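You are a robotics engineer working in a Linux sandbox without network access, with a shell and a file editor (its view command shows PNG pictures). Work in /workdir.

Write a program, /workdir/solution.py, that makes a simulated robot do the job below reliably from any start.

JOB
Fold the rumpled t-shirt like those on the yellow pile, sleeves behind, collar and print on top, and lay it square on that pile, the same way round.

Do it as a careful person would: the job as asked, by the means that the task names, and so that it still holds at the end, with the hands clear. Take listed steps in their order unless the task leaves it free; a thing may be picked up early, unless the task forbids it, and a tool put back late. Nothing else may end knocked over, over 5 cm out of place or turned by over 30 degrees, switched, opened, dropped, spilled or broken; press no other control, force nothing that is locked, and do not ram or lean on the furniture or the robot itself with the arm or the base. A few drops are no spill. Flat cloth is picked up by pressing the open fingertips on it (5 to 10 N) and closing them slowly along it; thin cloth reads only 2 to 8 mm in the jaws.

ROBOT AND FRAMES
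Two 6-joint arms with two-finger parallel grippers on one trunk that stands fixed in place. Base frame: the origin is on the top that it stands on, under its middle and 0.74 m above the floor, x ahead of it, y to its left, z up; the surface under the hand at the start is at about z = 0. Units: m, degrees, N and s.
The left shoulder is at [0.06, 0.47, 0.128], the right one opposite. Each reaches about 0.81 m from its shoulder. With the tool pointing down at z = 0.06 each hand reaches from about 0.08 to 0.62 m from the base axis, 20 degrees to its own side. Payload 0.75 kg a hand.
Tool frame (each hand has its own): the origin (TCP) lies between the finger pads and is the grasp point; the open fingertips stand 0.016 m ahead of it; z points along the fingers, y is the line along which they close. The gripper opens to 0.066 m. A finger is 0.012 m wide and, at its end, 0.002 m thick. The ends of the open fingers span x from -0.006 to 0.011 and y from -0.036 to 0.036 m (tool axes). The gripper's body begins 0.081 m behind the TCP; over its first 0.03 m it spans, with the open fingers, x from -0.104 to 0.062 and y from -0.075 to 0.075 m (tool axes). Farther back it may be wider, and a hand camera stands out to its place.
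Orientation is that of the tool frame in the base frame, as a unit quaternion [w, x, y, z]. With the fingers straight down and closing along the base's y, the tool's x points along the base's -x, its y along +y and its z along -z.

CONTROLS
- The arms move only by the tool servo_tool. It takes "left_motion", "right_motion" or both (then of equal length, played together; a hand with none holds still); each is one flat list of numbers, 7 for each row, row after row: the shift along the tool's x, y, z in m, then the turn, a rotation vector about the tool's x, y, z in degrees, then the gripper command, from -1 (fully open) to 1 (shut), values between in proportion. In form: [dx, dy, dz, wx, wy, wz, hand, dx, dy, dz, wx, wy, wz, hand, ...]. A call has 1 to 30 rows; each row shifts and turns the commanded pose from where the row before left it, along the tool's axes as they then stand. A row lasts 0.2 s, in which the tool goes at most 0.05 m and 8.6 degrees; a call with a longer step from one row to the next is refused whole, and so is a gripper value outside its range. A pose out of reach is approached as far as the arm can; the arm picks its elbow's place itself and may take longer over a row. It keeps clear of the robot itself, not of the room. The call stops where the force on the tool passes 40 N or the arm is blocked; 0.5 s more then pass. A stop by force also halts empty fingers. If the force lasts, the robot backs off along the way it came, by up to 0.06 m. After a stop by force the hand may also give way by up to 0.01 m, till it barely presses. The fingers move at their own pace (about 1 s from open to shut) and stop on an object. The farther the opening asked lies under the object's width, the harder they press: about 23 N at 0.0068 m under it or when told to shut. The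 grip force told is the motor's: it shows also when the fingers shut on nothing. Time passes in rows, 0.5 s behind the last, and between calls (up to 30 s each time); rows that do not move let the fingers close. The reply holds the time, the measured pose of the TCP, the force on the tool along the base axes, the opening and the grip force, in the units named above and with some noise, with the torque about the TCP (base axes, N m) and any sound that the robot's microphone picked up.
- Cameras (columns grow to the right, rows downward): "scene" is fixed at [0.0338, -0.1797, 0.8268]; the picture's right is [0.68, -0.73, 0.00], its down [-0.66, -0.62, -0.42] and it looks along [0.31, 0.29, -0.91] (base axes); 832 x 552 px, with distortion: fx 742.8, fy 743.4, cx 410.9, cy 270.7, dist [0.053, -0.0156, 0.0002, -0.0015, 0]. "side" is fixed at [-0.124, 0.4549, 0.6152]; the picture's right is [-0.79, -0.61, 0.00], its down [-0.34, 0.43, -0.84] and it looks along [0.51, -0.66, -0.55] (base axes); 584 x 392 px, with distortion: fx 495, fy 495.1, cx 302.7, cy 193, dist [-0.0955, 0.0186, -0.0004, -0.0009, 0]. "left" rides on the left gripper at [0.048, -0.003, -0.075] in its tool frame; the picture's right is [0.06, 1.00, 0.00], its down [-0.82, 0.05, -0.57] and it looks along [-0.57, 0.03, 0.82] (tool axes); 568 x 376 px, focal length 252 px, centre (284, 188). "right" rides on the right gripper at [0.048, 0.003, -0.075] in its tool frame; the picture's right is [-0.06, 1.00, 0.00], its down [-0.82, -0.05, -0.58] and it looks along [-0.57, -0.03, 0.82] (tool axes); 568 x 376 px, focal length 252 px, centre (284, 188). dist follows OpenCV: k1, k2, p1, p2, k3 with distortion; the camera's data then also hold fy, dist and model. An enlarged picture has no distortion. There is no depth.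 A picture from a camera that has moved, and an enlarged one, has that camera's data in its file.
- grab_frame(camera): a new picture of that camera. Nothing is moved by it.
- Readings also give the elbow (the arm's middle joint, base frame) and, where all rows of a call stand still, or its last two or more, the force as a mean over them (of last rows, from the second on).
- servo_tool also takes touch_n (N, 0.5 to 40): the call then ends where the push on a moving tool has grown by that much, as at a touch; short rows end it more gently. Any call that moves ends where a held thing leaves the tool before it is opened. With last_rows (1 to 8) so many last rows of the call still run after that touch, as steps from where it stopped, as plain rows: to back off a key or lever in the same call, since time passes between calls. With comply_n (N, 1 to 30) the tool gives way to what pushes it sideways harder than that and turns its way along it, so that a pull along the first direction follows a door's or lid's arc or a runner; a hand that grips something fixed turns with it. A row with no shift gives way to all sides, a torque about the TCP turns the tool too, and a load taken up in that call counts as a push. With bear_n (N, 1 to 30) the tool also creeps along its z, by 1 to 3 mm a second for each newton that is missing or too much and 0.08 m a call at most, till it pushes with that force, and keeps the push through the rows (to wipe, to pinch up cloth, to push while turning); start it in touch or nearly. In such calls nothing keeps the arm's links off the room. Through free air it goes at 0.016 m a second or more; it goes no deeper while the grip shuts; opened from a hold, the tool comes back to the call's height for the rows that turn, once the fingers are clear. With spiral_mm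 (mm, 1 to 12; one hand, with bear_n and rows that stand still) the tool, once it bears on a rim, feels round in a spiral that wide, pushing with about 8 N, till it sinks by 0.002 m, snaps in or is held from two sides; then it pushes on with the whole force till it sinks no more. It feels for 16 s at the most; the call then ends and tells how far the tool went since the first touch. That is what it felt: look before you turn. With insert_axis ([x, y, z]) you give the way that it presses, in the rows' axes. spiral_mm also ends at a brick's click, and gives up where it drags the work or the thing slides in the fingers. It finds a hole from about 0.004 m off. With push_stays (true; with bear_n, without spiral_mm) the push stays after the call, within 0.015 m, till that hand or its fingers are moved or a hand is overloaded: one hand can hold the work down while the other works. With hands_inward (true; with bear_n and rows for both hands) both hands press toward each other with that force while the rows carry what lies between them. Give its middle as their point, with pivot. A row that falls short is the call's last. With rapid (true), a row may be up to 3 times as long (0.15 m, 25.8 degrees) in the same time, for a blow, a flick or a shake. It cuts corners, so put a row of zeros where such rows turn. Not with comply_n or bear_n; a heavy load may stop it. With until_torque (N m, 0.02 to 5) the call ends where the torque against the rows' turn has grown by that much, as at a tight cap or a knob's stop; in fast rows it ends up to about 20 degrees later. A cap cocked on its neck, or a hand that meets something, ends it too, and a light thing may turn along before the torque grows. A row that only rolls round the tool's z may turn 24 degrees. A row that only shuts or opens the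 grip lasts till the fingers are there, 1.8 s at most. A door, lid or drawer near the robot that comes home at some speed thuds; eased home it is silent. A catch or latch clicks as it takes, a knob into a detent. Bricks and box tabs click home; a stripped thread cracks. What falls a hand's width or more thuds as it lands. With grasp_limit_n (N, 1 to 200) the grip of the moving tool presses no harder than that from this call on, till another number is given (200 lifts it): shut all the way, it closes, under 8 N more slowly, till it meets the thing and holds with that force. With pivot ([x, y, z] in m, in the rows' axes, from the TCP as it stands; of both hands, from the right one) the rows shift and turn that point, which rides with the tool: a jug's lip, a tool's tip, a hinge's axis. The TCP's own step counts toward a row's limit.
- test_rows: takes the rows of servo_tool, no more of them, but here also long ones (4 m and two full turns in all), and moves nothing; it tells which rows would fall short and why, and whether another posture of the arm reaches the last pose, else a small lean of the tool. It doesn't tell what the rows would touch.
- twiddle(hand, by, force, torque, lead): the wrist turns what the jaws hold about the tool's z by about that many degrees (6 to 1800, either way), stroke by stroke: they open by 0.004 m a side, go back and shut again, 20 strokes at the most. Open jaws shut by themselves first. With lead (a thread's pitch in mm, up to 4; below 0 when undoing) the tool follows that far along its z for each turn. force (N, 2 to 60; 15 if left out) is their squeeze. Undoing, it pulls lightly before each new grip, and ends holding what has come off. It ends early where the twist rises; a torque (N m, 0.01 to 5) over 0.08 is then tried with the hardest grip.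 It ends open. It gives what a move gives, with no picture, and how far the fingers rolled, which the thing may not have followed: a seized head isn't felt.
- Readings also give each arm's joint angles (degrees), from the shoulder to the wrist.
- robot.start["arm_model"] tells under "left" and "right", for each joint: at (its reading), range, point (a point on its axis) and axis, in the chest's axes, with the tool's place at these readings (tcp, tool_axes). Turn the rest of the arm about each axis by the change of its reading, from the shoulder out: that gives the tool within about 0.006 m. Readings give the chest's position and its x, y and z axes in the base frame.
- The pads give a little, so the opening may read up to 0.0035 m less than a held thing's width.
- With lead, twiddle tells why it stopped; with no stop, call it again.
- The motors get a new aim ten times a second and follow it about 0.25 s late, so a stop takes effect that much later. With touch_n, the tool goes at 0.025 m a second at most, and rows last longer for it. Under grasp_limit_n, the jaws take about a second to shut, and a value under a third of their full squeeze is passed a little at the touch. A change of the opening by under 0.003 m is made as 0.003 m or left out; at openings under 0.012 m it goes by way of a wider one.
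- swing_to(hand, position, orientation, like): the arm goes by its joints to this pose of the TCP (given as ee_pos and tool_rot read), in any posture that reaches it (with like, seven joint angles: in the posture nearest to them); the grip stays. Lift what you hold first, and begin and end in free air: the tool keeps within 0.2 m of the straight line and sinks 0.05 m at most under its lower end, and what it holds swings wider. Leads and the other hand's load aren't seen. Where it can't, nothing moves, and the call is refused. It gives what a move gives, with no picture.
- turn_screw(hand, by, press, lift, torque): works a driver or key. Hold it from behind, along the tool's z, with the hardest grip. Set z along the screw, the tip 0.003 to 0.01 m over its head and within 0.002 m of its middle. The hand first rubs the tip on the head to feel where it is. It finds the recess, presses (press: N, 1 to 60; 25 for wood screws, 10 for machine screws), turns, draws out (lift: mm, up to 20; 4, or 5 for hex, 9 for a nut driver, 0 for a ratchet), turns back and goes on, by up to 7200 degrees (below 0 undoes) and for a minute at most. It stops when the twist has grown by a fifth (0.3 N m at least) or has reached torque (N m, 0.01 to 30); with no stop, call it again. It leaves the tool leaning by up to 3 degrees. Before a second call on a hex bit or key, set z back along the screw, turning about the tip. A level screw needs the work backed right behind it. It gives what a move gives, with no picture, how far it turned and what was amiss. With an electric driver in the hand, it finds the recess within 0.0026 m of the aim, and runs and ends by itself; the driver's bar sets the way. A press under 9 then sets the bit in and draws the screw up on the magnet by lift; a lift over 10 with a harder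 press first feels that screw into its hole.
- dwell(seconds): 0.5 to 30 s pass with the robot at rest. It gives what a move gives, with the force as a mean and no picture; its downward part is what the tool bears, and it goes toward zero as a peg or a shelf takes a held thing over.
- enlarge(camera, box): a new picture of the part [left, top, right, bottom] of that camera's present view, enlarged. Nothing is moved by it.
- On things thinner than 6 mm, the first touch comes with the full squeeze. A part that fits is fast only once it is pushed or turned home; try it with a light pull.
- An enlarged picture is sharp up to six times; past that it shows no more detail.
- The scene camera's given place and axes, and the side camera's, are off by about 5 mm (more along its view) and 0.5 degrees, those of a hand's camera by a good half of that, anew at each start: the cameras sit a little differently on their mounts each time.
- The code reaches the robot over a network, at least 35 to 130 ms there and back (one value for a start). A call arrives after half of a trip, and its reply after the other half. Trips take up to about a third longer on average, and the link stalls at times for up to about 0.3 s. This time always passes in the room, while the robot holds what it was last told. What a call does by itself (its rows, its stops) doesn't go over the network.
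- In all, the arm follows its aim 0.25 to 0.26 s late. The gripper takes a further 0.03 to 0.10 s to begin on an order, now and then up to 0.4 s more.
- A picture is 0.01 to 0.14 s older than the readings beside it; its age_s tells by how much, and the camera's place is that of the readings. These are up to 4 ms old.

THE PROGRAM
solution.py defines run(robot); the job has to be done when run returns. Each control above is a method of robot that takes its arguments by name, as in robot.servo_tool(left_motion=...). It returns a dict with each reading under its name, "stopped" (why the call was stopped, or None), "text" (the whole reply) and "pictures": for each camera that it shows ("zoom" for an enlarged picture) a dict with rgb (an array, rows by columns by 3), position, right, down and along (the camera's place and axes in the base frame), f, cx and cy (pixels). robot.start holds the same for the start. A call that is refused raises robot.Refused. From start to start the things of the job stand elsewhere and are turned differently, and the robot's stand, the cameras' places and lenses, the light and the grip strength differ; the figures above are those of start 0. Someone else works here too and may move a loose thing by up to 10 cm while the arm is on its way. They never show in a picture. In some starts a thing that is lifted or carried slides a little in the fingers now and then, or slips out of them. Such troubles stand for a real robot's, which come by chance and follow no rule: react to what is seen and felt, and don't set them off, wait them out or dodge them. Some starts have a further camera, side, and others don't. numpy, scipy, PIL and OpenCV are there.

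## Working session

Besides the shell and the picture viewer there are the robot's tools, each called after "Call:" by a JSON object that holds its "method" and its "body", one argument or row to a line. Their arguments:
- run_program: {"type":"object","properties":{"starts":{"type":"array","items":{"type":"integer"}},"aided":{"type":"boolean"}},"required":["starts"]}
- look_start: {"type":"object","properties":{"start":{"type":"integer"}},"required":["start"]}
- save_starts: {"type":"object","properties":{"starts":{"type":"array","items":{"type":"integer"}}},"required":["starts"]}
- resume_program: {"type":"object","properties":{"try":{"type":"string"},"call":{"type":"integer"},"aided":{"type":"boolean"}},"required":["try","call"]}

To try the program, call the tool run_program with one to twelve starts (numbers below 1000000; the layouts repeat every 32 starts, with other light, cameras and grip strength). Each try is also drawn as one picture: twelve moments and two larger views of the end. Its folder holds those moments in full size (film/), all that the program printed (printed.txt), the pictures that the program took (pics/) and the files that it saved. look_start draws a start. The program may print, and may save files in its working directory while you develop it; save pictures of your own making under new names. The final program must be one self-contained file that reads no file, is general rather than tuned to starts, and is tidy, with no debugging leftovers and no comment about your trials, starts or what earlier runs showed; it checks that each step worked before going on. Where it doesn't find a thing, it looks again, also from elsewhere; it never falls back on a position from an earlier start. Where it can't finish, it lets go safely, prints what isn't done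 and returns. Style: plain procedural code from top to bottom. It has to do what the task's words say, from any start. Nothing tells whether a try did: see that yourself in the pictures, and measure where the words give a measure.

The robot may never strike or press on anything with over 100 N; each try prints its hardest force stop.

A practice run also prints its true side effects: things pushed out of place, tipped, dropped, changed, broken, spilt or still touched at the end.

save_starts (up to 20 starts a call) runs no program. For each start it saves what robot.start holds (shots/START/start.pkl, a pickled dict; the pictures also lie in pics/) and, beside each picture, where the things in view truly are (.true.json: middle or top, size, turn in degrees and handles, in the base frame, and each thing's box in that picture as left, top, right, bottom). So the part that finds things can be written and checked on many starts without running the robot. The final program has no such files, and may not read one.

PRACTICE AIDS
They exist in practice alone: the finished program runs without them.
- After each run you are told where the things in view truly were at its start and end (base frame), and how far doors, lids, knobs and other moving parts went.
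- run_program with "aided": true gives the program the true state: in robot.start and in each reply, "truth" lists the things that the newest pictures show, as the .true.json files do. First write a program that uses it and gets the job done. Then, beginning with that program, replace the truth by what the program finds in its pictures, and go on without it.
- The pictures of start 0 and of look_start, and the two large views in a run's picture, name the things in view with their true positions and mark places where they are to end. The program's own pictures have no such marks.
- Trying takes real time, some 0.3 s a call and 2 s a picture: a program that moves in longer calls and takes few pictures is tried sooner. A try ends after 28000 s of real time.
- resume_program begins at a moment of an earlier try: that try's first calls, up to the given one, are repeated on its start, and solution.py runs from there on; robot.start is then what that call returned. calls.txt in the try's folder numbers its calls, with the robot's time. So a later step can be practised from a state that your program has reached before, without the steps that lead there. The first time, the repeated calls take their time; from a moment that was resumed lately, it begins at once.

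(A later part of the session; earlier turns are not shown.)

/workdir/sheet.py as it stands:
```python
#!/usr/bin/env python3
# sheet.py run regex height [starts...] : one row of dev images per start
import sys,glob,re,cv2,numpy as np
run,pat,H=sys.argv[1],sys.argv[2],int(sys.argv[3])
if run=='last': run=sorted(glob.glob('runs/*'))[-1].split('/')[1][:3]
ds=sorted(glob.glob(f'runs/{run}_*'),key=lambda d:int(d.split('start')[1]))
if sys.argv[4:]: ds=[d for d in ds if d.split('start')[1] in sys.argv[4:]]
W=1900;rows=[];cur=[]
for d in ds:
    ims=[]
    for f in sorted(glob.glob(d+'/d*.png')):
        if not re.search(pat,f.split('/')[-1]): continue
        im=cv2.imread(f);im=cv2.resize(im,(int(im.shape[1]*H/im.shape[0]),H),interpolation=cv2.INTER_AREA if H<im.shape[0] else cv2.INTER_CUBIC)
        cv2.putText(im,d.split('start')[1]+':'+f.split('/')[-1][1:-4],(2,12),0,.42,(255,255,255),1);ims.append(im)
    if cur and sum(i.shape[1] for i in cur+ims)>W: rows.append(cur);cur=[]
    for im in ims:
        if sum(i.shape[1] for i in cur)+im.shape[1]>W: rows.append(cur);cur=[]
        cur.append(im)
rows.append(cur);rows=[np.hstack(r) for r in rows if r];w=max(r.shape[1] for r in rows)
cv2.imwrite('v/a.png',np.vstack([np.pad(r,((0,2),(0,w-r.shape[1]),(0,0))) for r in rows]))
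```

Call:
{"method": "run_program", "body": {
  "starts": [0,1,3,22,7,9,13,21,14,30,19,6],
  "aided": true
}}

```text
start 0: the program ran to its end; ended at 83 s after 50 calls; force stops 0; side effects: none; picture: runs/036_start0/film.png
truly, at the start (base frame, m): yellow t-shirt middle [0.362, 0.06, 0.023], its own corners (two of the hem, then the upper outer ends) [[0.44, 0.106, 0.002], [0.356, 0.14, 0.015], [0.282, 0.127, 0.011], [0.426, -0.026, 0.001]], the middle of its top edge [0.249, 0.06, 0.015], 24% lying open; folded yellow t-shirt middle [0.303, -0.365, 0.051], turned -90.0 degrees; folded white t-shirt middle [0.323, 0.457, 0.071], turned -91.0 degrees; folded white t-shirt middle [0.324, 0.454, 0.05], turned -90.0 degrees; folded yellow t-shirt middle [0.303, -0.371, 0.03], turned -89.0 degrees; folded white t-shirt middle [0.322, 0.449, 0.03], turned -89.0 degrees; folded yellow t-shirt middle [0.308, -0.366, 0.01], turned -91.0 degrees; folded white t-shirt middle [0.328, 0.455, 0.01], turned -91.0 degrees
truly, at the end (base frame, m): yellow t-shirt middle [0.349, 0.006, 0.004], its own corners (two of the hem, then the upper outer ends) [[0.543, 0.159, 0.009], [0.548, -0.123, 0.009], [0.26, -0.218, 0.008], [0.25, 0.213, 0.007]], the middle of its top edge [0.179, -0.006, 0.002], 95% lying open; folded white t-shirt middle [0.323, 0.457, 0.071], turned -91.0 degrees; folded white t-shirt middle [0.324, 0.454, 0.05], turned -90.0 degrees; folded yellow t-shirt middle [0.303, -0.365, 0.051], turned -90.0 degrees; folded white t-shirt middle [0.322, 0.449, 0.03], turned -89.0 degrees; folded yellow t-shirt middle [0.303, -0.371, 0.03], turned -89.0 degrees; folded white t-shirt middle [0.328, 0.455, 0.01], turned -91.0 degrees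; folded yellow t-shirt middle [0.308, -0.366, 0.01], turned -91.0 degrees; caddy cross wall middle [0.455, -0.763, 0.037], turned 0.0 degrees; marker plate middle [0.335, -0.79, 0.008], turned -90.0 degrees

start 1: the program ran to its end; ended at 73 s after 47 calls; force stops 0; side effects: none; picture: runs/036_start1/film.png
truly, at the start (base frame, m): yellow t-shirt middle [0.313, 0.096, 0.023], its own corners (two of the hem, then the upper outer ends) [[0.404, 0.09, 0.002], [0.353, 0.166, 0.015], [0.285, 0.197, 0.011], [0.318, -0.011, 0.001]], the middle of its top edge [0.22, 0.159, 0.015], 24% lying open; folded yellow t-shirt middle [0.303, -0.315, 0.051], turned -90.0 degrees; folded yellow t-shirt middle [0.303, -0.321, 0.03], turned -89.0 degrees; folded white t-shirt middle [0.323, 0.507, 0.071], turned -91.0 degrees; folded yellow t-shirt middle [0.308, -0.316, 0.01], turned -91.0 degrees; folded white t-shirt middle [0.324, 0.504, 0.05], turned -90.0 degrees; folded white t-shirt middle [0.322, 0.499, 0.03], turned -89.0 degrees; folded white t-shirt middle [0.328, 0.505, 0.01], turned -91.0 degrees
truly, at the end (base frame, m): yellow t-shirt middle [0.357, 0.05, 0.003], its own corners (two of the hem, then the upper outer ends) [[0.566, 0.183, 0.006], [0.544, -0.102, 0.013], [0.254, -0.167, 0.007], [0.272, 0.274, 0.011]], the middle of its top edge [0.182, 0.057, 0.002], 97% lying open; folded white t-shirt middle [0.323, 0.507, 0.071], turned -91.0 degrees; folded white t-shirt middle [0.324, 0.504, 0.05], turned -90.0 degrees; folded yellow t-shirt middle [0.303, -0.315, 0.051], turned -90.0 degrees; folded white t-shirt middle [0.322, 0.499, 0.03], turned -89.0 degrees; folded yellow t-shirt middle [0.303, -0.321, 0.03],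 turned -89.0 degrees; folded white t-shirt middle [0.328, 0.505, 0.01], turned -91.0 degrees; folded yellow t-shirt middle [0.308, -0.316, 0.01], turned -91.0 degrees; caddy cross wall middle [0.455, -0.713, 0.037], turned 0.0 degrees; marker plate middle [0.335, -0.74, 0.008], turned -90.0 degrees; caddy cross wall middle [0.455, -0.751, 0.037], turned 0.0 degrees; pink memo block middle [0.245, -0.78, 0.039], turned -90.0 degrees; cross wall holder middle [0.455, -0.77, 0.008], turned -90.0 degrees

start 3: the program ran to its end; ended at 77 s after 47 calls; force stops 0; side effects: none; picture: runs/036_start3/film.png
truly, at the start (base frame, m): yellow t-shirt middle [0.351, 0.094, 0.023], its own corners (two of the hem, then the upper outer ends) [[0.442, 0.082, 0.002], [0.396, 0.161, 0.015], [0.329, 0.196, 0.011], [0.35, -0.014, 0.001]], the middle of its top edge [0.262, 0.162, 0.015], 24% lying open; folded yellow t-shirt middle [0.303, -0.315, 0.051], turned -90.0 degrees; folded yellow t-shirt middle [0.303, -0.321, 0.03], turned -89.0 degrees; folded yellow t-shirt middle [0.308, -0.316, 0.01], turned -91.0 degrees; folded white t-shirt middle [0.323, 0.507, 0.071], turned -91.0 degrees; folded white t-shirt middle [0.324, 0.504, 0.05], turned -90.0 degrees; folded white t-shirt middle [0.322, 0.499, 0.03], turned -89.0 degrees; folded white t-shirt middle [0.328, 0.505, 0.01], turned -91.0 degrees
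truly, at the end (base frame, m): yellow t-shirt middle [0.352, 0.07, 0.003], its own corners (two of the hem, then the upper outer ends) [[0.561, 0.194, 0.006], [0.532, -0.089, 0.011], [0.237, -0.141, 0.009], [0.284, 0.296, 0.007]], the middle of its top edge [0.187, 0.083, 0.002], 95% lying open; folded white t-shirt middle [0.323, 0.507, 0.071], turned -91.0 degrees; folded white t-shirt middle [0.324, 0.504, 0.05], turned -90.0 degrees; folded yellow t-shirt middle [0.303, -0.315, 0.051], turned -90.0 degrees; folded white t-shirt middle [0.322, 0.499, 0.03], turned -89.0 degrees; folded yellow t-shirt middle [0.303, -0.321, 0.03], turned -89.0 degrees; folded white t-shirt middle [0.328, 0.505, 0.01], turned -91.0 degrees; folded yellow t-shirt middle [0.308, -0.316, 0.01], turned -91.0 degrees; caddy cross wall middle [0.455, -0.713, 0.037], turned 0.0 degrees; marker plate middle [0.335, -0.74, 0.008], turned -90.0 degrees; caddy cross wall middle [0.455, -0.751, 0.037], turned 0.0 degrees; cross wall holder middle [0.455, -0.77, 0.008], turned -90.0 degrees

start 22: the program ran to its end; ended at 79 s after 49 calls; force stops 0; side effects: none; picture: runs/036_start22/film.png
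truly, at the start (base frame, m): yellow t-shirt middle [0.291, 0.158, 0.023], its own corners (two of the hem, then the upper outer ends) [[0.364, 0.212, 0.002], [0.276, 0.238, 0.015], [0.204, 0.217, 0.011], [0.364, 0.079, 0.001]], the middle of its top edge [0.179, 0.146, 0.015], 24% lying open; caddy cross wall middle [0.405, -0.663, 0.037], turned 0.0 degrees; caddy cross wall middle [0.405, -0.701, 0.037], turned 0.0 degrees; folded yellow t-shirt middle [0.253, -0.265, 0.051], turned -90.0 degrees; folded yellow t-shirt middle [0.253, -0.271, 0.03], turned -89.0 degrees; folded yellow t-shirt middle [0.258, -0.266, 0.01], turned -91.0 degrees; marker plate middle [0.285, -0.69, 0.008], turned -90.0 degrees; cross wall holder middle [0.405, -0.72, 0.008], turned -90.0 degrees; folded white t-shirt middle [0.273, 0.557, 0.071], turned -91.0 degrees; folded white t-shirt middle [0.274, 0.554, 0.05], turned -90.0 degrees; folded white t-shirt middle [0.272, 0.549, 0.03], turned -89.0 degrees; folded white t-shirt middle [0.278, 0.555, 0.01], turned -91.0 degrees
truly, at the end (base frame, m): yellow t-shirt middle [0.344, 0.083, 0.003], its own corners (two of the hem, then the upper outer ends) [[0.564, 0.19, 0.006], [0.511, -0.094, 0.01], [0.207, -0.118, 0.007], [0.291, 0.309, 0.005]], the middle of its top edge [0.181, 0.108, 0.002], 95% lying open; folded white t-shirt middle [0.273, 0.557, 0.071], turned -91.0 degrees; folded white t-shirt middle [0.274, 0.554, 0.05], turned -90.0 degrees; folded white t-shirt middle [0.272, 0.549, 0.03], turned -89.0 degrees; folded yellow t-shirt middle [0.253, -0.265, 0.051], turned -90.0 degrees; folded yellow t-shirt middle [0.253, -0.271, 0.03], turned -89.0 degrees; folded white t-shirt middle [0.278, 0.555, 0.01], turned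 -91.0 degrees; folded yellow t-shirt middle [0.258, -0.266, 0.01], turned -91.0 degrees; caddy cross wall middle [0.405, -0.663, 0.037], turned 0.0 degrees; caddy cross wall middle [0.405, -0.701, 0.037], turned 0.0 degrees; marker plate middle [0.285, -0.69, 0.008], turned -90.0 degrees; cross wall holder middle [0.405, -0.72, 0.008], turned -90.0 degrees

start 7: the program ran to its end; ended at 74 s after 47 calls; force stops 0; side effects: none; picture: runs/036_start7/film.png
truly, at the start (base frame, m): yellow t-shirt middle [0.313, 0.035, 0.023], its own corners (two of the hem, then the upper outer ends) [[0.403, 0.046, 0.002], [0.339, 0.111, 0.015], [0.266, 0.128, 0.011], [0.338, -0.07, 0.001]], the middle of its top edge [0.21, 0.079, 0.015], 24% lying open; folded white t-shirt middle [0.273, 0.507, 0.071], turned -91.0 degrees; folded yellow t-shirt middle [0.253, -0.315, 0.051], turned -90.0 degrees; folded white t-shirt middle [0.274, 0.504, 0.05], turned -90.0 degrees; folded yellow t-shirt middle [0.253, -0.321, 0.03], turned -89.0 degrees; folded white t-shirt middle [0.272, 0.499, 0.03], turned -89.0 degrees; folded yellow t-shirt middle [0.258, -0.316, 0.01], turned -91.0 degrees; caddy cross wall middle [0.405, -0.713, 0.037], turned 0.0 degrees; folded white t-shirt middle [0.278, 0.505, 0.01], turned -91.0 degrees; caddy cross wall middle [0.405, -0.751, 0.037], turned 0.0 degrees; marker plate middle [0.285, -0.74, 0.008], turned -90.0 degrees; cross wall holder middle [0.405, -0.77, 0.008], turned -90.0 degrees; pink memo block middle [0.195, -0.78, 0.039], turned -90.0 degrees
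truly, at the end (base frame, m): yellow t-shirt middle [0.355, 0.09, 0.004], its own corners (two of the hem, then the upper outer ends) [[0.575, 0.202, 0.003], [0.521, -0.075, 0.009], [0.222, -0.109, 0.007], [0.309, 0.305, 0.005]], the middle of its top edge [0.186, 0.112, 0.002], 94% lying open; folded white t-shirt middle [0.273, 0.507, 0.071], turned -91.0 degrees; folded white t-shirt middle [0.274, 0.504, 0.05], turned -90.0 degrees; folded white t-shirt middle [0.272, 0.499, 0.03], turned -89.0 degrees; folded yellow t-shirt middle [0.253, -0.315, 0.051], turned -90.0 degrees; folded yellow t-shirt middle [0.253, -0.321, 0.03], turned -89.0 degrees; folded white t-shirt middle [0.278, 0.505, 0.01], turned -91.0 degrees; folded yellow t-shirt middle [0.258, -0.316, 0.01], turned -91.0 degrees; caddy cross wall middle [0.405, -0.713, 0.037], turned 0.0 degrees; caddy cross wall middle [0.405, -0.751, 0.037], turned 0.0 degrees; marker plate middle [0.285, -0.74, 0.008], turned -90.0 degrees; cross wall holder middle [0.405, -0.77, 0.008], turned -90.0 degrees; pink memo block middle [0.195, -0.78, 0.039], turned -90.0 degrees

start 9: the program ran to its end; ended at 75 s after 49 calls; force stops 0; side effects: none; picture: runs/036_start9/film.png
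truly, at the start (base frame, m): yellow t-shirt middle [0.292, 0.055, 0.023], its own corners (two of the hem, then the upper outer ends) [[0.383, 0.062, 0.002], [0.322, 0.13, 0.015], [0.25, 0.151, 0.011], [0.312, -0.05, 0.001]], the middle of its top edge [0.191, 0.104, 0.015], 24% lying open; folded yellow t-shirt middle [0.303, -0.365, 0.051], turned -90.0 degrees; folded yellow t-shirt middle [0.303, -0.371, 0.03], turned -89.0 degrees; folded white t-shirt middle [0.323, 0.457, 0.071], turned -91.0 degrees; folded yellow t-shirt middle [0.308, -0.366, 0.01], turned -91.0 degrees; folded white t-shirt middle [0.324, 0.454, 0.05], turned -90.0 degrees; folded white t-shirt middle [0.322, 0.449, 0.03], turned -89.0 degrees; folded white t-shirt middle [0.328, 0.455, 0.01], turned -91.0 degrees
truly, at the end (base frame, m): yellow t-shirt middle [0.362, 0.046, 0.004], its own corners (two of the hem, then the upper outer ends) [[0.544, 0.178, 0.004], [0.553, -0.098, 0.011], [0.257, -0.173, 0.006], [0.288, 0.259, 0.012]], the middle of its top edge [0.198, 0.048, 0.002], 93% lying open; folded white t-shirt middle [0.323, 0.457, 0.071], turned -91.0 degrees; folded white t-shirt middle [0.324, 0.454, 0.05], turned -90.0 degrees; folded yellow t-shirt middle [0.303, -0.365, 0.051], turned -90.0 degrees; folded white t-shirt middle [0.322, 0.449, 0.03], turned -89.0 degrees; folded yellow t-shirt middle [0.303, -0.371, 0.03], turned -89.0 degrees; folded white t-shirt middle [0.328, 0.455, 0.01], turned -91.0 degrees; folded yellow t-shirt middle [0.308, -0.366, 0.01], turned -91.0 degrees; caddy cross wall middle [0.455, -0.763, 0.037], turned 0.0 degrees; marker plate middle [0.335, -0.79, 0.008], turned -90.0 degrees

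start 13: the program ran to its end; ended at 74 s after 51 calls; force stops 0; side effects: none; picture: runs/036_start13/film.png
truly, at the start (base frame, m): yellow t-shirt middle [0.321, 0.117, 0.023], its own corners (two of the hem, then the upper outer ends) [[0.394, 0.172, 0.002], [0.306, 0.197, 0.015], [0.234, 0.175, 0.011], [0.394, 0.039, 0.001]], the middle of its top edge [0.209, 0.105, 0.015], 24% lying open; folded white t-shirt middle [0.323, 0.507, 0.071], turned -91.0 degrees; folded white t-shirt middle [0.323, 0.504, 0.05], turned -90.0 degrees; folded white t-shirt middle [0.322, 0.499, 0.03], turned -89.0 degrees; folded yellow t-shirt middle [0.303, -0.315, 0.051], turned -90.0 degrees; folded white t-shirt middle [0.327, 0.506, 0.01], turned -91.0 degrees; folded yellow t-shirt middle [0.303, -0.321, 0.03], turned -89.0 degrees; folded yellow t-shirt middle [0.308, -0.315, 0.01], turned -91.0 degrees
truly, at the end (base frame, m): yellow t-shirt middle [0.355, 0.021, 0.004], its own corners (two of the hem, then the upper outer ends) [[0.556, 0.164, 0.01], [0.548, -0.112, 0.008], [0.257, -0.196, 0.008], [0.264, 0.233, 0.009]], the middle of its top edge [0.192, 0.013, 0.002], 93% lying open; folded white t-shirt middle [0.323, 0.507, 0.071], turned -91.0 degrees; folded white t-shirt middle [0.323, 0.504, 0.05], turned -90.0 degrees; folded yellow t-shirt middle [0.303, -0.315, 0.051], turned -90.0 degrees; folded white t-shirt middle [0.322, 0.499, 0.03], turned -89.0 degrees; folded yellow t-shirt middle [0.303, -0.321, 0.03], turned -89.0 degrees; folded white t-shirt middle [0.327, 0.506, 0.01], turned -91.0 degrees; folded yellow t-shirt middle [0.308, -0.315, 0.01], turned -91.0 degrees; caddy cross wall middle [0.455, -0.713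, 0.037], turned 0.0 degrees; marker plate middle [0.335, -0.74, 0.008], turned -90.0 degrees; caddy cross wall middle [0.455, -0.751, 0.037], turned 0.0 degrees

start 21: the program ran to its end; ended at 76 s after 50 calls; force stops 0; side effects: none; picture: runs/036_start21/film.png
truly, at the start (base frame, m): yellow t-shirt middle [0.274, 0.03, 0.023], its own corners (two of the hem, then the upper outer ends) [[0.365, 0.025, 0.002], [0.314, 0.101, 0.015], [0.245, 0.13, 0.011], [0.28, -0.077, 0.001]], the middle of its top edge [0.18, 0.092, 0.015], 24% lying open; folded yellow t-shirt middle [0.303, -0.365, 0.051], turned -90.0 degrees; folded yellow t-shirt middle [0.303, -0.371, 0.03], turned -89.0 degrees; folded white t-shirt middle [0.323, 0.457, 0.071], turned -91.0 degrees; folded yellow t-shirt middle [0.308, -0.366, 0.01], turned -91.0 degrees; folded white t-shirt middle [0.324, 0.454, 0.05], turned -90.0 degrees; folded white t-shirt middle [0.322, 0.449, 0.03], turned -89.0 degrees; folded white t-shirt middle [0.328, 0.455, 0.01], turned -91.0 degrees
truly, at the end (base frame, m): yellow t-shirt middle [0.345, 0.019, 0.003], its own corners (two of the hem, then the upper outer ends) [[0.535, 0.175, 0.006], [0.547, -0.113, 0.011], [0.26, -0.207, 0.009], [0.245, 0.231, 0.01]], the middle of its top edge [0.174, 0.008, 0.002], 95% lying open; folded white t-shirt middle [0.323, 0.457, 0.071], turned -91.0 degrees; folded white t-shirt middle [0.324, 0.454, 0.05], turned -90.0 degrees; folded yellow t-shirt middle [0.303, -0.365, 0.051], turned -90.0 degrees; folded white t-shirt middle [0.322, 0.449, 0.03], turned -89.0 degrees; folded yellow t-shirt middle [0.303, -0.371, 0.03], turned -89.0 degrees; folded white t-shirt middle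 [0.328, 0.455, 0.01], turned -91.0 degrees; folded yellow t-shirt middle [0.308, -0.366, 0.01], turned -91.0 degrees; caddy cross wall middle [0.455, -0.763, 0.037], turned 0.0 degrees; marker plate middle [0.335, -0.79, 0.008], turned -90.0 degrees

start 14: the program ran to its end; ended at 79 s after 47 calls; force stops 0; side effects: none; picture: runs/036_start14/film.png
truly, at the start (base frame, m): yellow t-shirt middle [0.321, 0.13, 0.023], its own corners (two of the hem, then the upper outer ends) [[0.412, 0.133, 0.002], [0.353, 0.204, 0.015], [0.282, 0.227, 0.011], [0.336, 0.024, 0.001]], the middle of its top edge [0.221, 0.183, 0.015], 24% lying open; folded white t-shirt middle [0.323, 0.507, 0.071], turned -91.0 degrees; folded white t-shirt middle [0.324, 0.504, 0.05], turned -90.0 degrees; folded white t-shirt middle [0.322, 0.499, 0.03], turned -89.0 degrees; folded white t-shirt middle [0.328, 0.505, 0.01], turned -91.0 degrees; folded yellow t-shirt middle [0.303, -0.315, 0.051], turned -90.0 degrees; folded yellow t-shirt middle [0.303, -0.321, 0.03], turned -89.0 degrees; folded yellow t-shirt middle [0.308, -0.316, 0.01], turned -91.0 degrees
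truly, at the end (base frame, m): yellow t-shirt middle [0.35, 0.067, 0.005], its own corners (two of the hem, then the upper outer ends) [[0.556, 0.199, 0.014], [0.532, -0.082, 0.008], [0.242, -0.14, 0.013], [0.274, 0.285, 0.008]], the middle of its top edge [0.202, 0.064, 0.002], 90% lying open; folded white t-shirt middle [0.323, 0.507, 0.071], turned -91.0 degrees; folded white t-shirt middle [0.324, 0.504, 0.05], turned -90.0 degrees; folded yellow t-shirt middle [0.303, -0.315, 0.051], turned -90.0 degrees; folded white t-shirt middle [0.322, 0.499, 0.03], turned -89.0 degrees; folded yellow t-shirt middle [0.303, -0.321, 0.03], turned -89.0 degrees; folded white t-shirt middle [0.328, 0.505, 0.01], turned -91.0 degrees; folded yellow t-shirt middle [0.308, -0.316, 0.01], turned -91.0 degrees; caddy cross wall middle [0.455, -0.713, 0.037], turned 0.0 degrees; marker plate middle [0.335, -0.74, 0.008], turned -90.0 degrees; caddy cross wall middle [0.455, -0.751, 0.037], turned 0.0 degrees; cross wall holder middle [0.455, -0.77, 0.008], turned -90.0 degrees

start 30: the program ran to its end; ended at 75 s after 47 calls; force stops 0; side effects: none; picture: runs/036_start30/film.png
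truly, at the start (base frame, m): yellow t-shirt middle [0.333, 0.052, 0.023], its own corners (two of the hem, then the upper outer ends) [[0.423, 0.056, 0.002], [0.365, 0.126, 0.015], [0.293, 0.149, 0.011], [0.349, -0.054, 0.001]], the middle of its top edge [0.233, 0.104, 0.015], 24% lying open; folded yellow t-shirt middle [0.303, -0.315, 0.051], turned -90.0 degrees; folded yellow t-shirt middle [0.303, -0.321, 0.03], turned -89.0 degrees; folded white t-shirt middle [0.323, 0.507, 0.071], turned -91.0 degrees; folded yellow t-shirt middle [0.308, -0.316, 0.01], turned -91.0 degrees; folded white t-shirt middle [0.324, 0.504, 0.05], turned -90.0 degrees; folded white t-shirt middle [0.322, 0.499, 0.03], turned -89.0 degrees; folded white t-shirt middle [0.328, 0.505, 0.01], turned -91.0 degrees
truly, at the end (base frame, m): yellow t-shirt middle [0.332, 0.046, 0.004], its own corners (two of the hem, then the upper outer ends) [[0.54, 0.183, 0.007], [0.521, -0.099, 0.013], [0.221, -0.169, 0.008], [0.25, 0.266, 0.01]], the middle of its top edge [0.159, 0.054, 0.002], 96% lying open; folded white t-shirt middle [0.323, 0.507, 0.071], turned -91.0 degrees; folded white t-shirt middle [0.324, 0.504, 0.05], turned -90.0 degrees; folded yellow t-shirt middle [0.303, -0.315, 0.051], turned -90.0 degrees; folded white t-shirt middle [0.322, 0.499, 0.03], turned -89.0 degrees; folded yellow t-shirt middle [0.303, -0.321, 0.03], turned -89.0 degrees; folded white t-shirt middle [0.328, 0.505, 0.01], turned -91.0 degrees; folded yellow t-shirt middle [0.308, -0.316, 0.01], turned -91.0 degrees; caddy cross wall middle [0.455, -0.713, 0.037], turned 0.0 degrees; marker plate middle [0.335, -0.74, 0.008], turned -90.0 degrees; caddy cross wall middle [0.455, -0.751, 0.037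], turned 0.0 degrees; pink memo block middle [0.245, -0.78, 0.039], turned -90.0 degrees; cross wall holder middle [0.455, -0.77, 0.008], turned -90.0 degrees

start 19: the program ran to its end; ended at 72 s after 46 calls; force stops 0; side effects: none; picture: runs/036_start19/film.png
truly, at the start (base frame, m): yellow t-shirt middle [0.227, 0.099, 0.023], its own corners (two of the hem, then the upper outer ends) [[0.303, 0.15, 0.002], [0.216, 0.179, 0.015], [0.143, 0.161, 0.011], [0.297, 0.017, 0.001]], the middle of its top edge [0.115, 0.091, 0.015], 23% lying open; folded white t-shirt middle [0.273, 0.507, 0.071], turned -91.0 degrees; folded white t-shirt middle [0.274, 0.504, 0.05], turned -90.0 degrees; folded yellow t-shirt middle [0.253, -0.315, 0.051], turned -90.0 degrees; folded white t-shirt middle [0.272, 0.499, 0.03], turned -89.0 degrees; folded yellow t-shirt middle [0.253, -0.321, 0.03], turned -89.0 degrees; folded white t-shirt middle [0.278, 0.505, 0.01], turned -91.0 degrees; folded yellow t-shirt middle [0.258, -0.316, 0.01], turned -91.0 degrees; caddy cross wall middle [0.405, -0.713, 0.037], turned 0.0 degrees; caddy cross wall middle [0.405, -0.751, 0.037], turned 0.0 degrees; marker plate middle [0.285, -0.74, 0.008], turned -90.0 degrees; cross wall holder middle [0.405, -0.77, 0.008], turned -90.0 degrees; pink memo block middle [0.195, -0.78, 0.039], turned -90.0 degrees
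truly, at the end (base frame, m): yellow t-shirt middle [0.349, 0.041, 0.004], its own corners (two of the hem, then the upper outer ends) [[0.551, 0.185, 0.007], [0.541, -0.101, 0.011], [0.249, -0.176, 0.008], [0.268, 0.25, 0.01]], the middle of its top edge [0.179, 0.039, 0.002], 95% lying open; folded white t-shirt middle [0.273, 0.507, 0.071], turned -91.0 degrees; folded white t-shirt middle [0.274, 0.504, 0.05], turned -90.0 degrees; folded yellow t-shirt middle [0.253, -0.315, 0.051], turned -90.0 degrees; folded white t-shirt middle [0.272, 0.499, 0.03], turned -89.0 degrees; folded yellow t-shirt middle [0.253, -0.321, 0.03], turned -89.0 degrees; folded white t-shirt middle [0.278, 0.505, 0.01], turned -91.0 degrees; folded yellow t-shirt middle [0.258, -0.316, 0.01], turned -91.0 degrees; caddy cross wall middle [0.405, -0.713, 0.037], turned 0.0 degrees; caddy cross wall middle [0.405, -0.751, 0.037], turned 0.0 degrees; marker plate middle [0.285, -0.74, 0.008], turned -90.0 degrees; cross wall holder middle [0.405, -0.77, 0.008], turned -90.0 degrees; pink memo block middle [0.195, -0.78, 0.039], turned -90.0 degrees

start 6: the program ran to its end; ended at 75 s after 49 calls; force stops 0; side effects: none; picture: runs/036_start6/film.png
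truly, at the start (base frame, m): yellow t-shirt middle [0.313, 0.099, 0.023], its own corners (two of the hem, then the upper outer ends) [[0.398, 0.133, 0.002], [0.319, 0.18, 0.015], [0.244, 0.177, 0.011], [0.364, 0.005, 0.001]], the middle of its top edge [0.202, 0.115, 0.015], 24% lying open; folded white t-shirt middle [0.323, 0.457, 0.071], turned -91.0 degrees; folded white t-shirt middle [0.324, 0.454, 0.05], turned -90.0 degrees; folded yellow t-shirt middle [0.303, -0.365, 0.051], turned -90.0 degrees; folded white t-shirt middle [0.322, 0.449, 0.03], turned -89.0 degrees; folded yellow t-shirt middle [0.303, -0.371, 0.03], turned -89.0 degrees; folded yellow t-shirt middle [0.308, -0.366, 0.01], turned -91.0 degrees; folded white t-shirt middle [0.328, 0.455, 0.01], turned -91.0 degrees
truly, at the end (base frame, m): yellow t-shirt middle [0.353, 0.035, 0.004], its own corners (two of the hem, then the upper outer ends) [[0.553, 0.174, 0.002], [0.548, -0.109, 0.01], [0.251, -0.18, 0.007], [0.276, 0.244, 0.011]], the middle of its top edge [0.181, 0.033, 0.002], 94% lying open; folded white t-shirt middle [0.323, 0.457, 0.071], turned -91.0 degrees; folded white t-shirt middle [0.324, 0.454, 0.05], turned -90.0 degrees; folded yellow t-shirt middle [0.303, -0.365, 0.051], turned -90.0 degrees; folded white t-shirt middle [0.322, 0.449, 0.03], turned -89.0 degrees; folded yellow t-shirt middle [0.303, -0.371, 0.03], turned -89.0 degrees; folded white t-shirt middle [0.328, 0.455, 0.01], turned -91.0 degrees; folded yellow t-shirt middle [0.308, -0.366, 0.01], turned -91.0 degrees; caddy cross wall middle [0.455, -0.763, 0.037], turned 0.0 degrees; marker plate middle [0.335, -0.79, 0.008], turned -90.0 degrees
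```

```bash
cd /workdir; ./sheet.py last 'd(0[7-9]|1[0-9]).*(look|hung)' 250; grep -E "crease|flat|STOP|ELBOW" runs/036*/log.txt | cut -c10-180
```

```text
start0/log.txt:#18 ELBOW [0.032, 0.4901, 0.4331] [0.2809, 0.3109, 0.2191]
start0/log.txt:#43 crease 0.2730
start0/log.txt:#50 flat {hem=[0.544, 0.024, 0.0] heading=1.0503 width=0.2890 length=0.3754} -0.2349 0.2194
start1/log.txt:#16 ELBOW [0.032, 0.4901, 0.4331] [0.2809, 0.3109, 0.2191]
start1/log.txt:#40 crease 0.2721
start1/log.txt:#47 flat {hem=[0.5487, 0.0366, 0.0] heading=-4.6304 width=0.2880 length=0.3875} -0.2297 0.2246
start13/log.txt:#18 ELBOW [0.032, 0.4901, 0.4331] [0.2809, 0.3109, 0.2191]
start13/log.txt:#44 crease 0.2751
start13/log.txt:#51 flat {hem=[0.542, 0.0263, 0.0] heading=0.8594 width=0.2887 length=0.3654} -0.2221 0.2259
start14/log.txt:#15 ELBOW [0.032, 0.4901, 0.4331] [0.2809, 0.3109, 0.2191]
start14/log.txt:#40 crease 0.2608
start14/log.txt:#47 flat {hem=[0.5366, 0.0409, 0.0] heading=-5.7216 width=0.2881 length=0.3428} -0.2249 0.2123
start19/log.txt:#4 ELBOW [0.0123, 0.4907, 0.4306] [0.2937, 0.3683, 0.238]
start19/log.txt:#4 ELBOW [0.0114, 0.4988, 0.4298] [0.2756, 0.3425, 0.227]
start19/log.txt:#4 ELBOW [0.0152, 0.5048, 0.4297] [0.2575, 0.3167, 0.216]
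start19/log.txt:#39 crease 0.2727
start19/log.txt:#46 flat {hem=[0.548, 0.0384, 0.0] heading=-1.3280 width=0.2935 length=0.3808} -0.2291 0.2172
start21/log.txt:#18 ELBOW [0.032, 0.4901, 0.4331] [0.2809, 0.3109, 0.2191]
start21/log.txt:#43 crease 0.2615
start21/log.txt:#50 flat {hem=[0.5441, 0.0261, 0.0] heading=2.7808 width=0.2859 length=0.3751} -0.2267 0.2258
start22/log.txt:#6 ELBOW [0.0164, 0.4931, 0.431] [0.2875, 0.3495, 0.22]
start22/log.txt:#6 ELBOW [0.0225, 0.4983, 0.4314] [0.2663, 0.3143, 0.2]
start22/log.txt:#42 crease 0.2712
start22/log.txt:#42 ELBOW [0.0289, 0.5133, 0.4303] [0.1076, 0.2641, 0.2422]
start22/log.txt:#49 flat {hem=[0.5436, 0.0521, 0.0] heading=-11.6029 width=0.2913 length=0.3732} -0.2341 0.2236
start3/log.txt:#16 ELBOW [0.032, 0.4901, 0.4331] [0.2809, 0.3109, 0.2191]
start3/log.txt:#40 crease 0.2673
start3/log.txt:#47 flat {hem=[0.5512, 0.0398, 0.0] heading=-5.9061 width=0.2939 length=0.3760} -0.2308 0.2242
start30/log.txt:#16 ELBOW [0.032, 0.4901, 0.4331] [0.2809, 0.3109, 0.2191]
start30/log.txt:#40 crease 0.2737
start30/log.txt:#47 flat {hem=[0.548, 0.0349, 0.0] heading=-2.7195 width=0.2931 length=0.3943} -0.2274 0.2236
start6/log.txt:#17 ELBOW [0.032, 0.4901, 0.4331] [0.2809, 0.3109, 0.2191]
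start6/log.txt:#42 crease 0.2773
start6/log.txt:#49 flat {hem=[0.5518, 0.0365, 0.0] heading=-0.4081 width=0.2904 length=0.3854} -0.2266 0.2196
start7/log.txt:#17 ELBOW [0.032, 0.4901, 0.4331] [0.2809, 0.3109, 0.2191]
start7/log.txt:#40 crease 0.2633
start7/log.txt:#47 flat {hem=[0.538, 0.0482, 0.0] heading=-10.9181 width=0.2860 length=0.3734} -0.2293 0.2127
start9/log.txt:#18 ELBOW [0.032, 0.4901, 0.4331] [0.2809, 0.3109, 0.2191]
start9/log.txt:#42 crease 0.2627
start9/log.txt:#49 flat {hem=[0.544, 0.0324, 0.0] heading=-1.2276 width=0.2747 length=0.3633} -0.2206 0.2240
```

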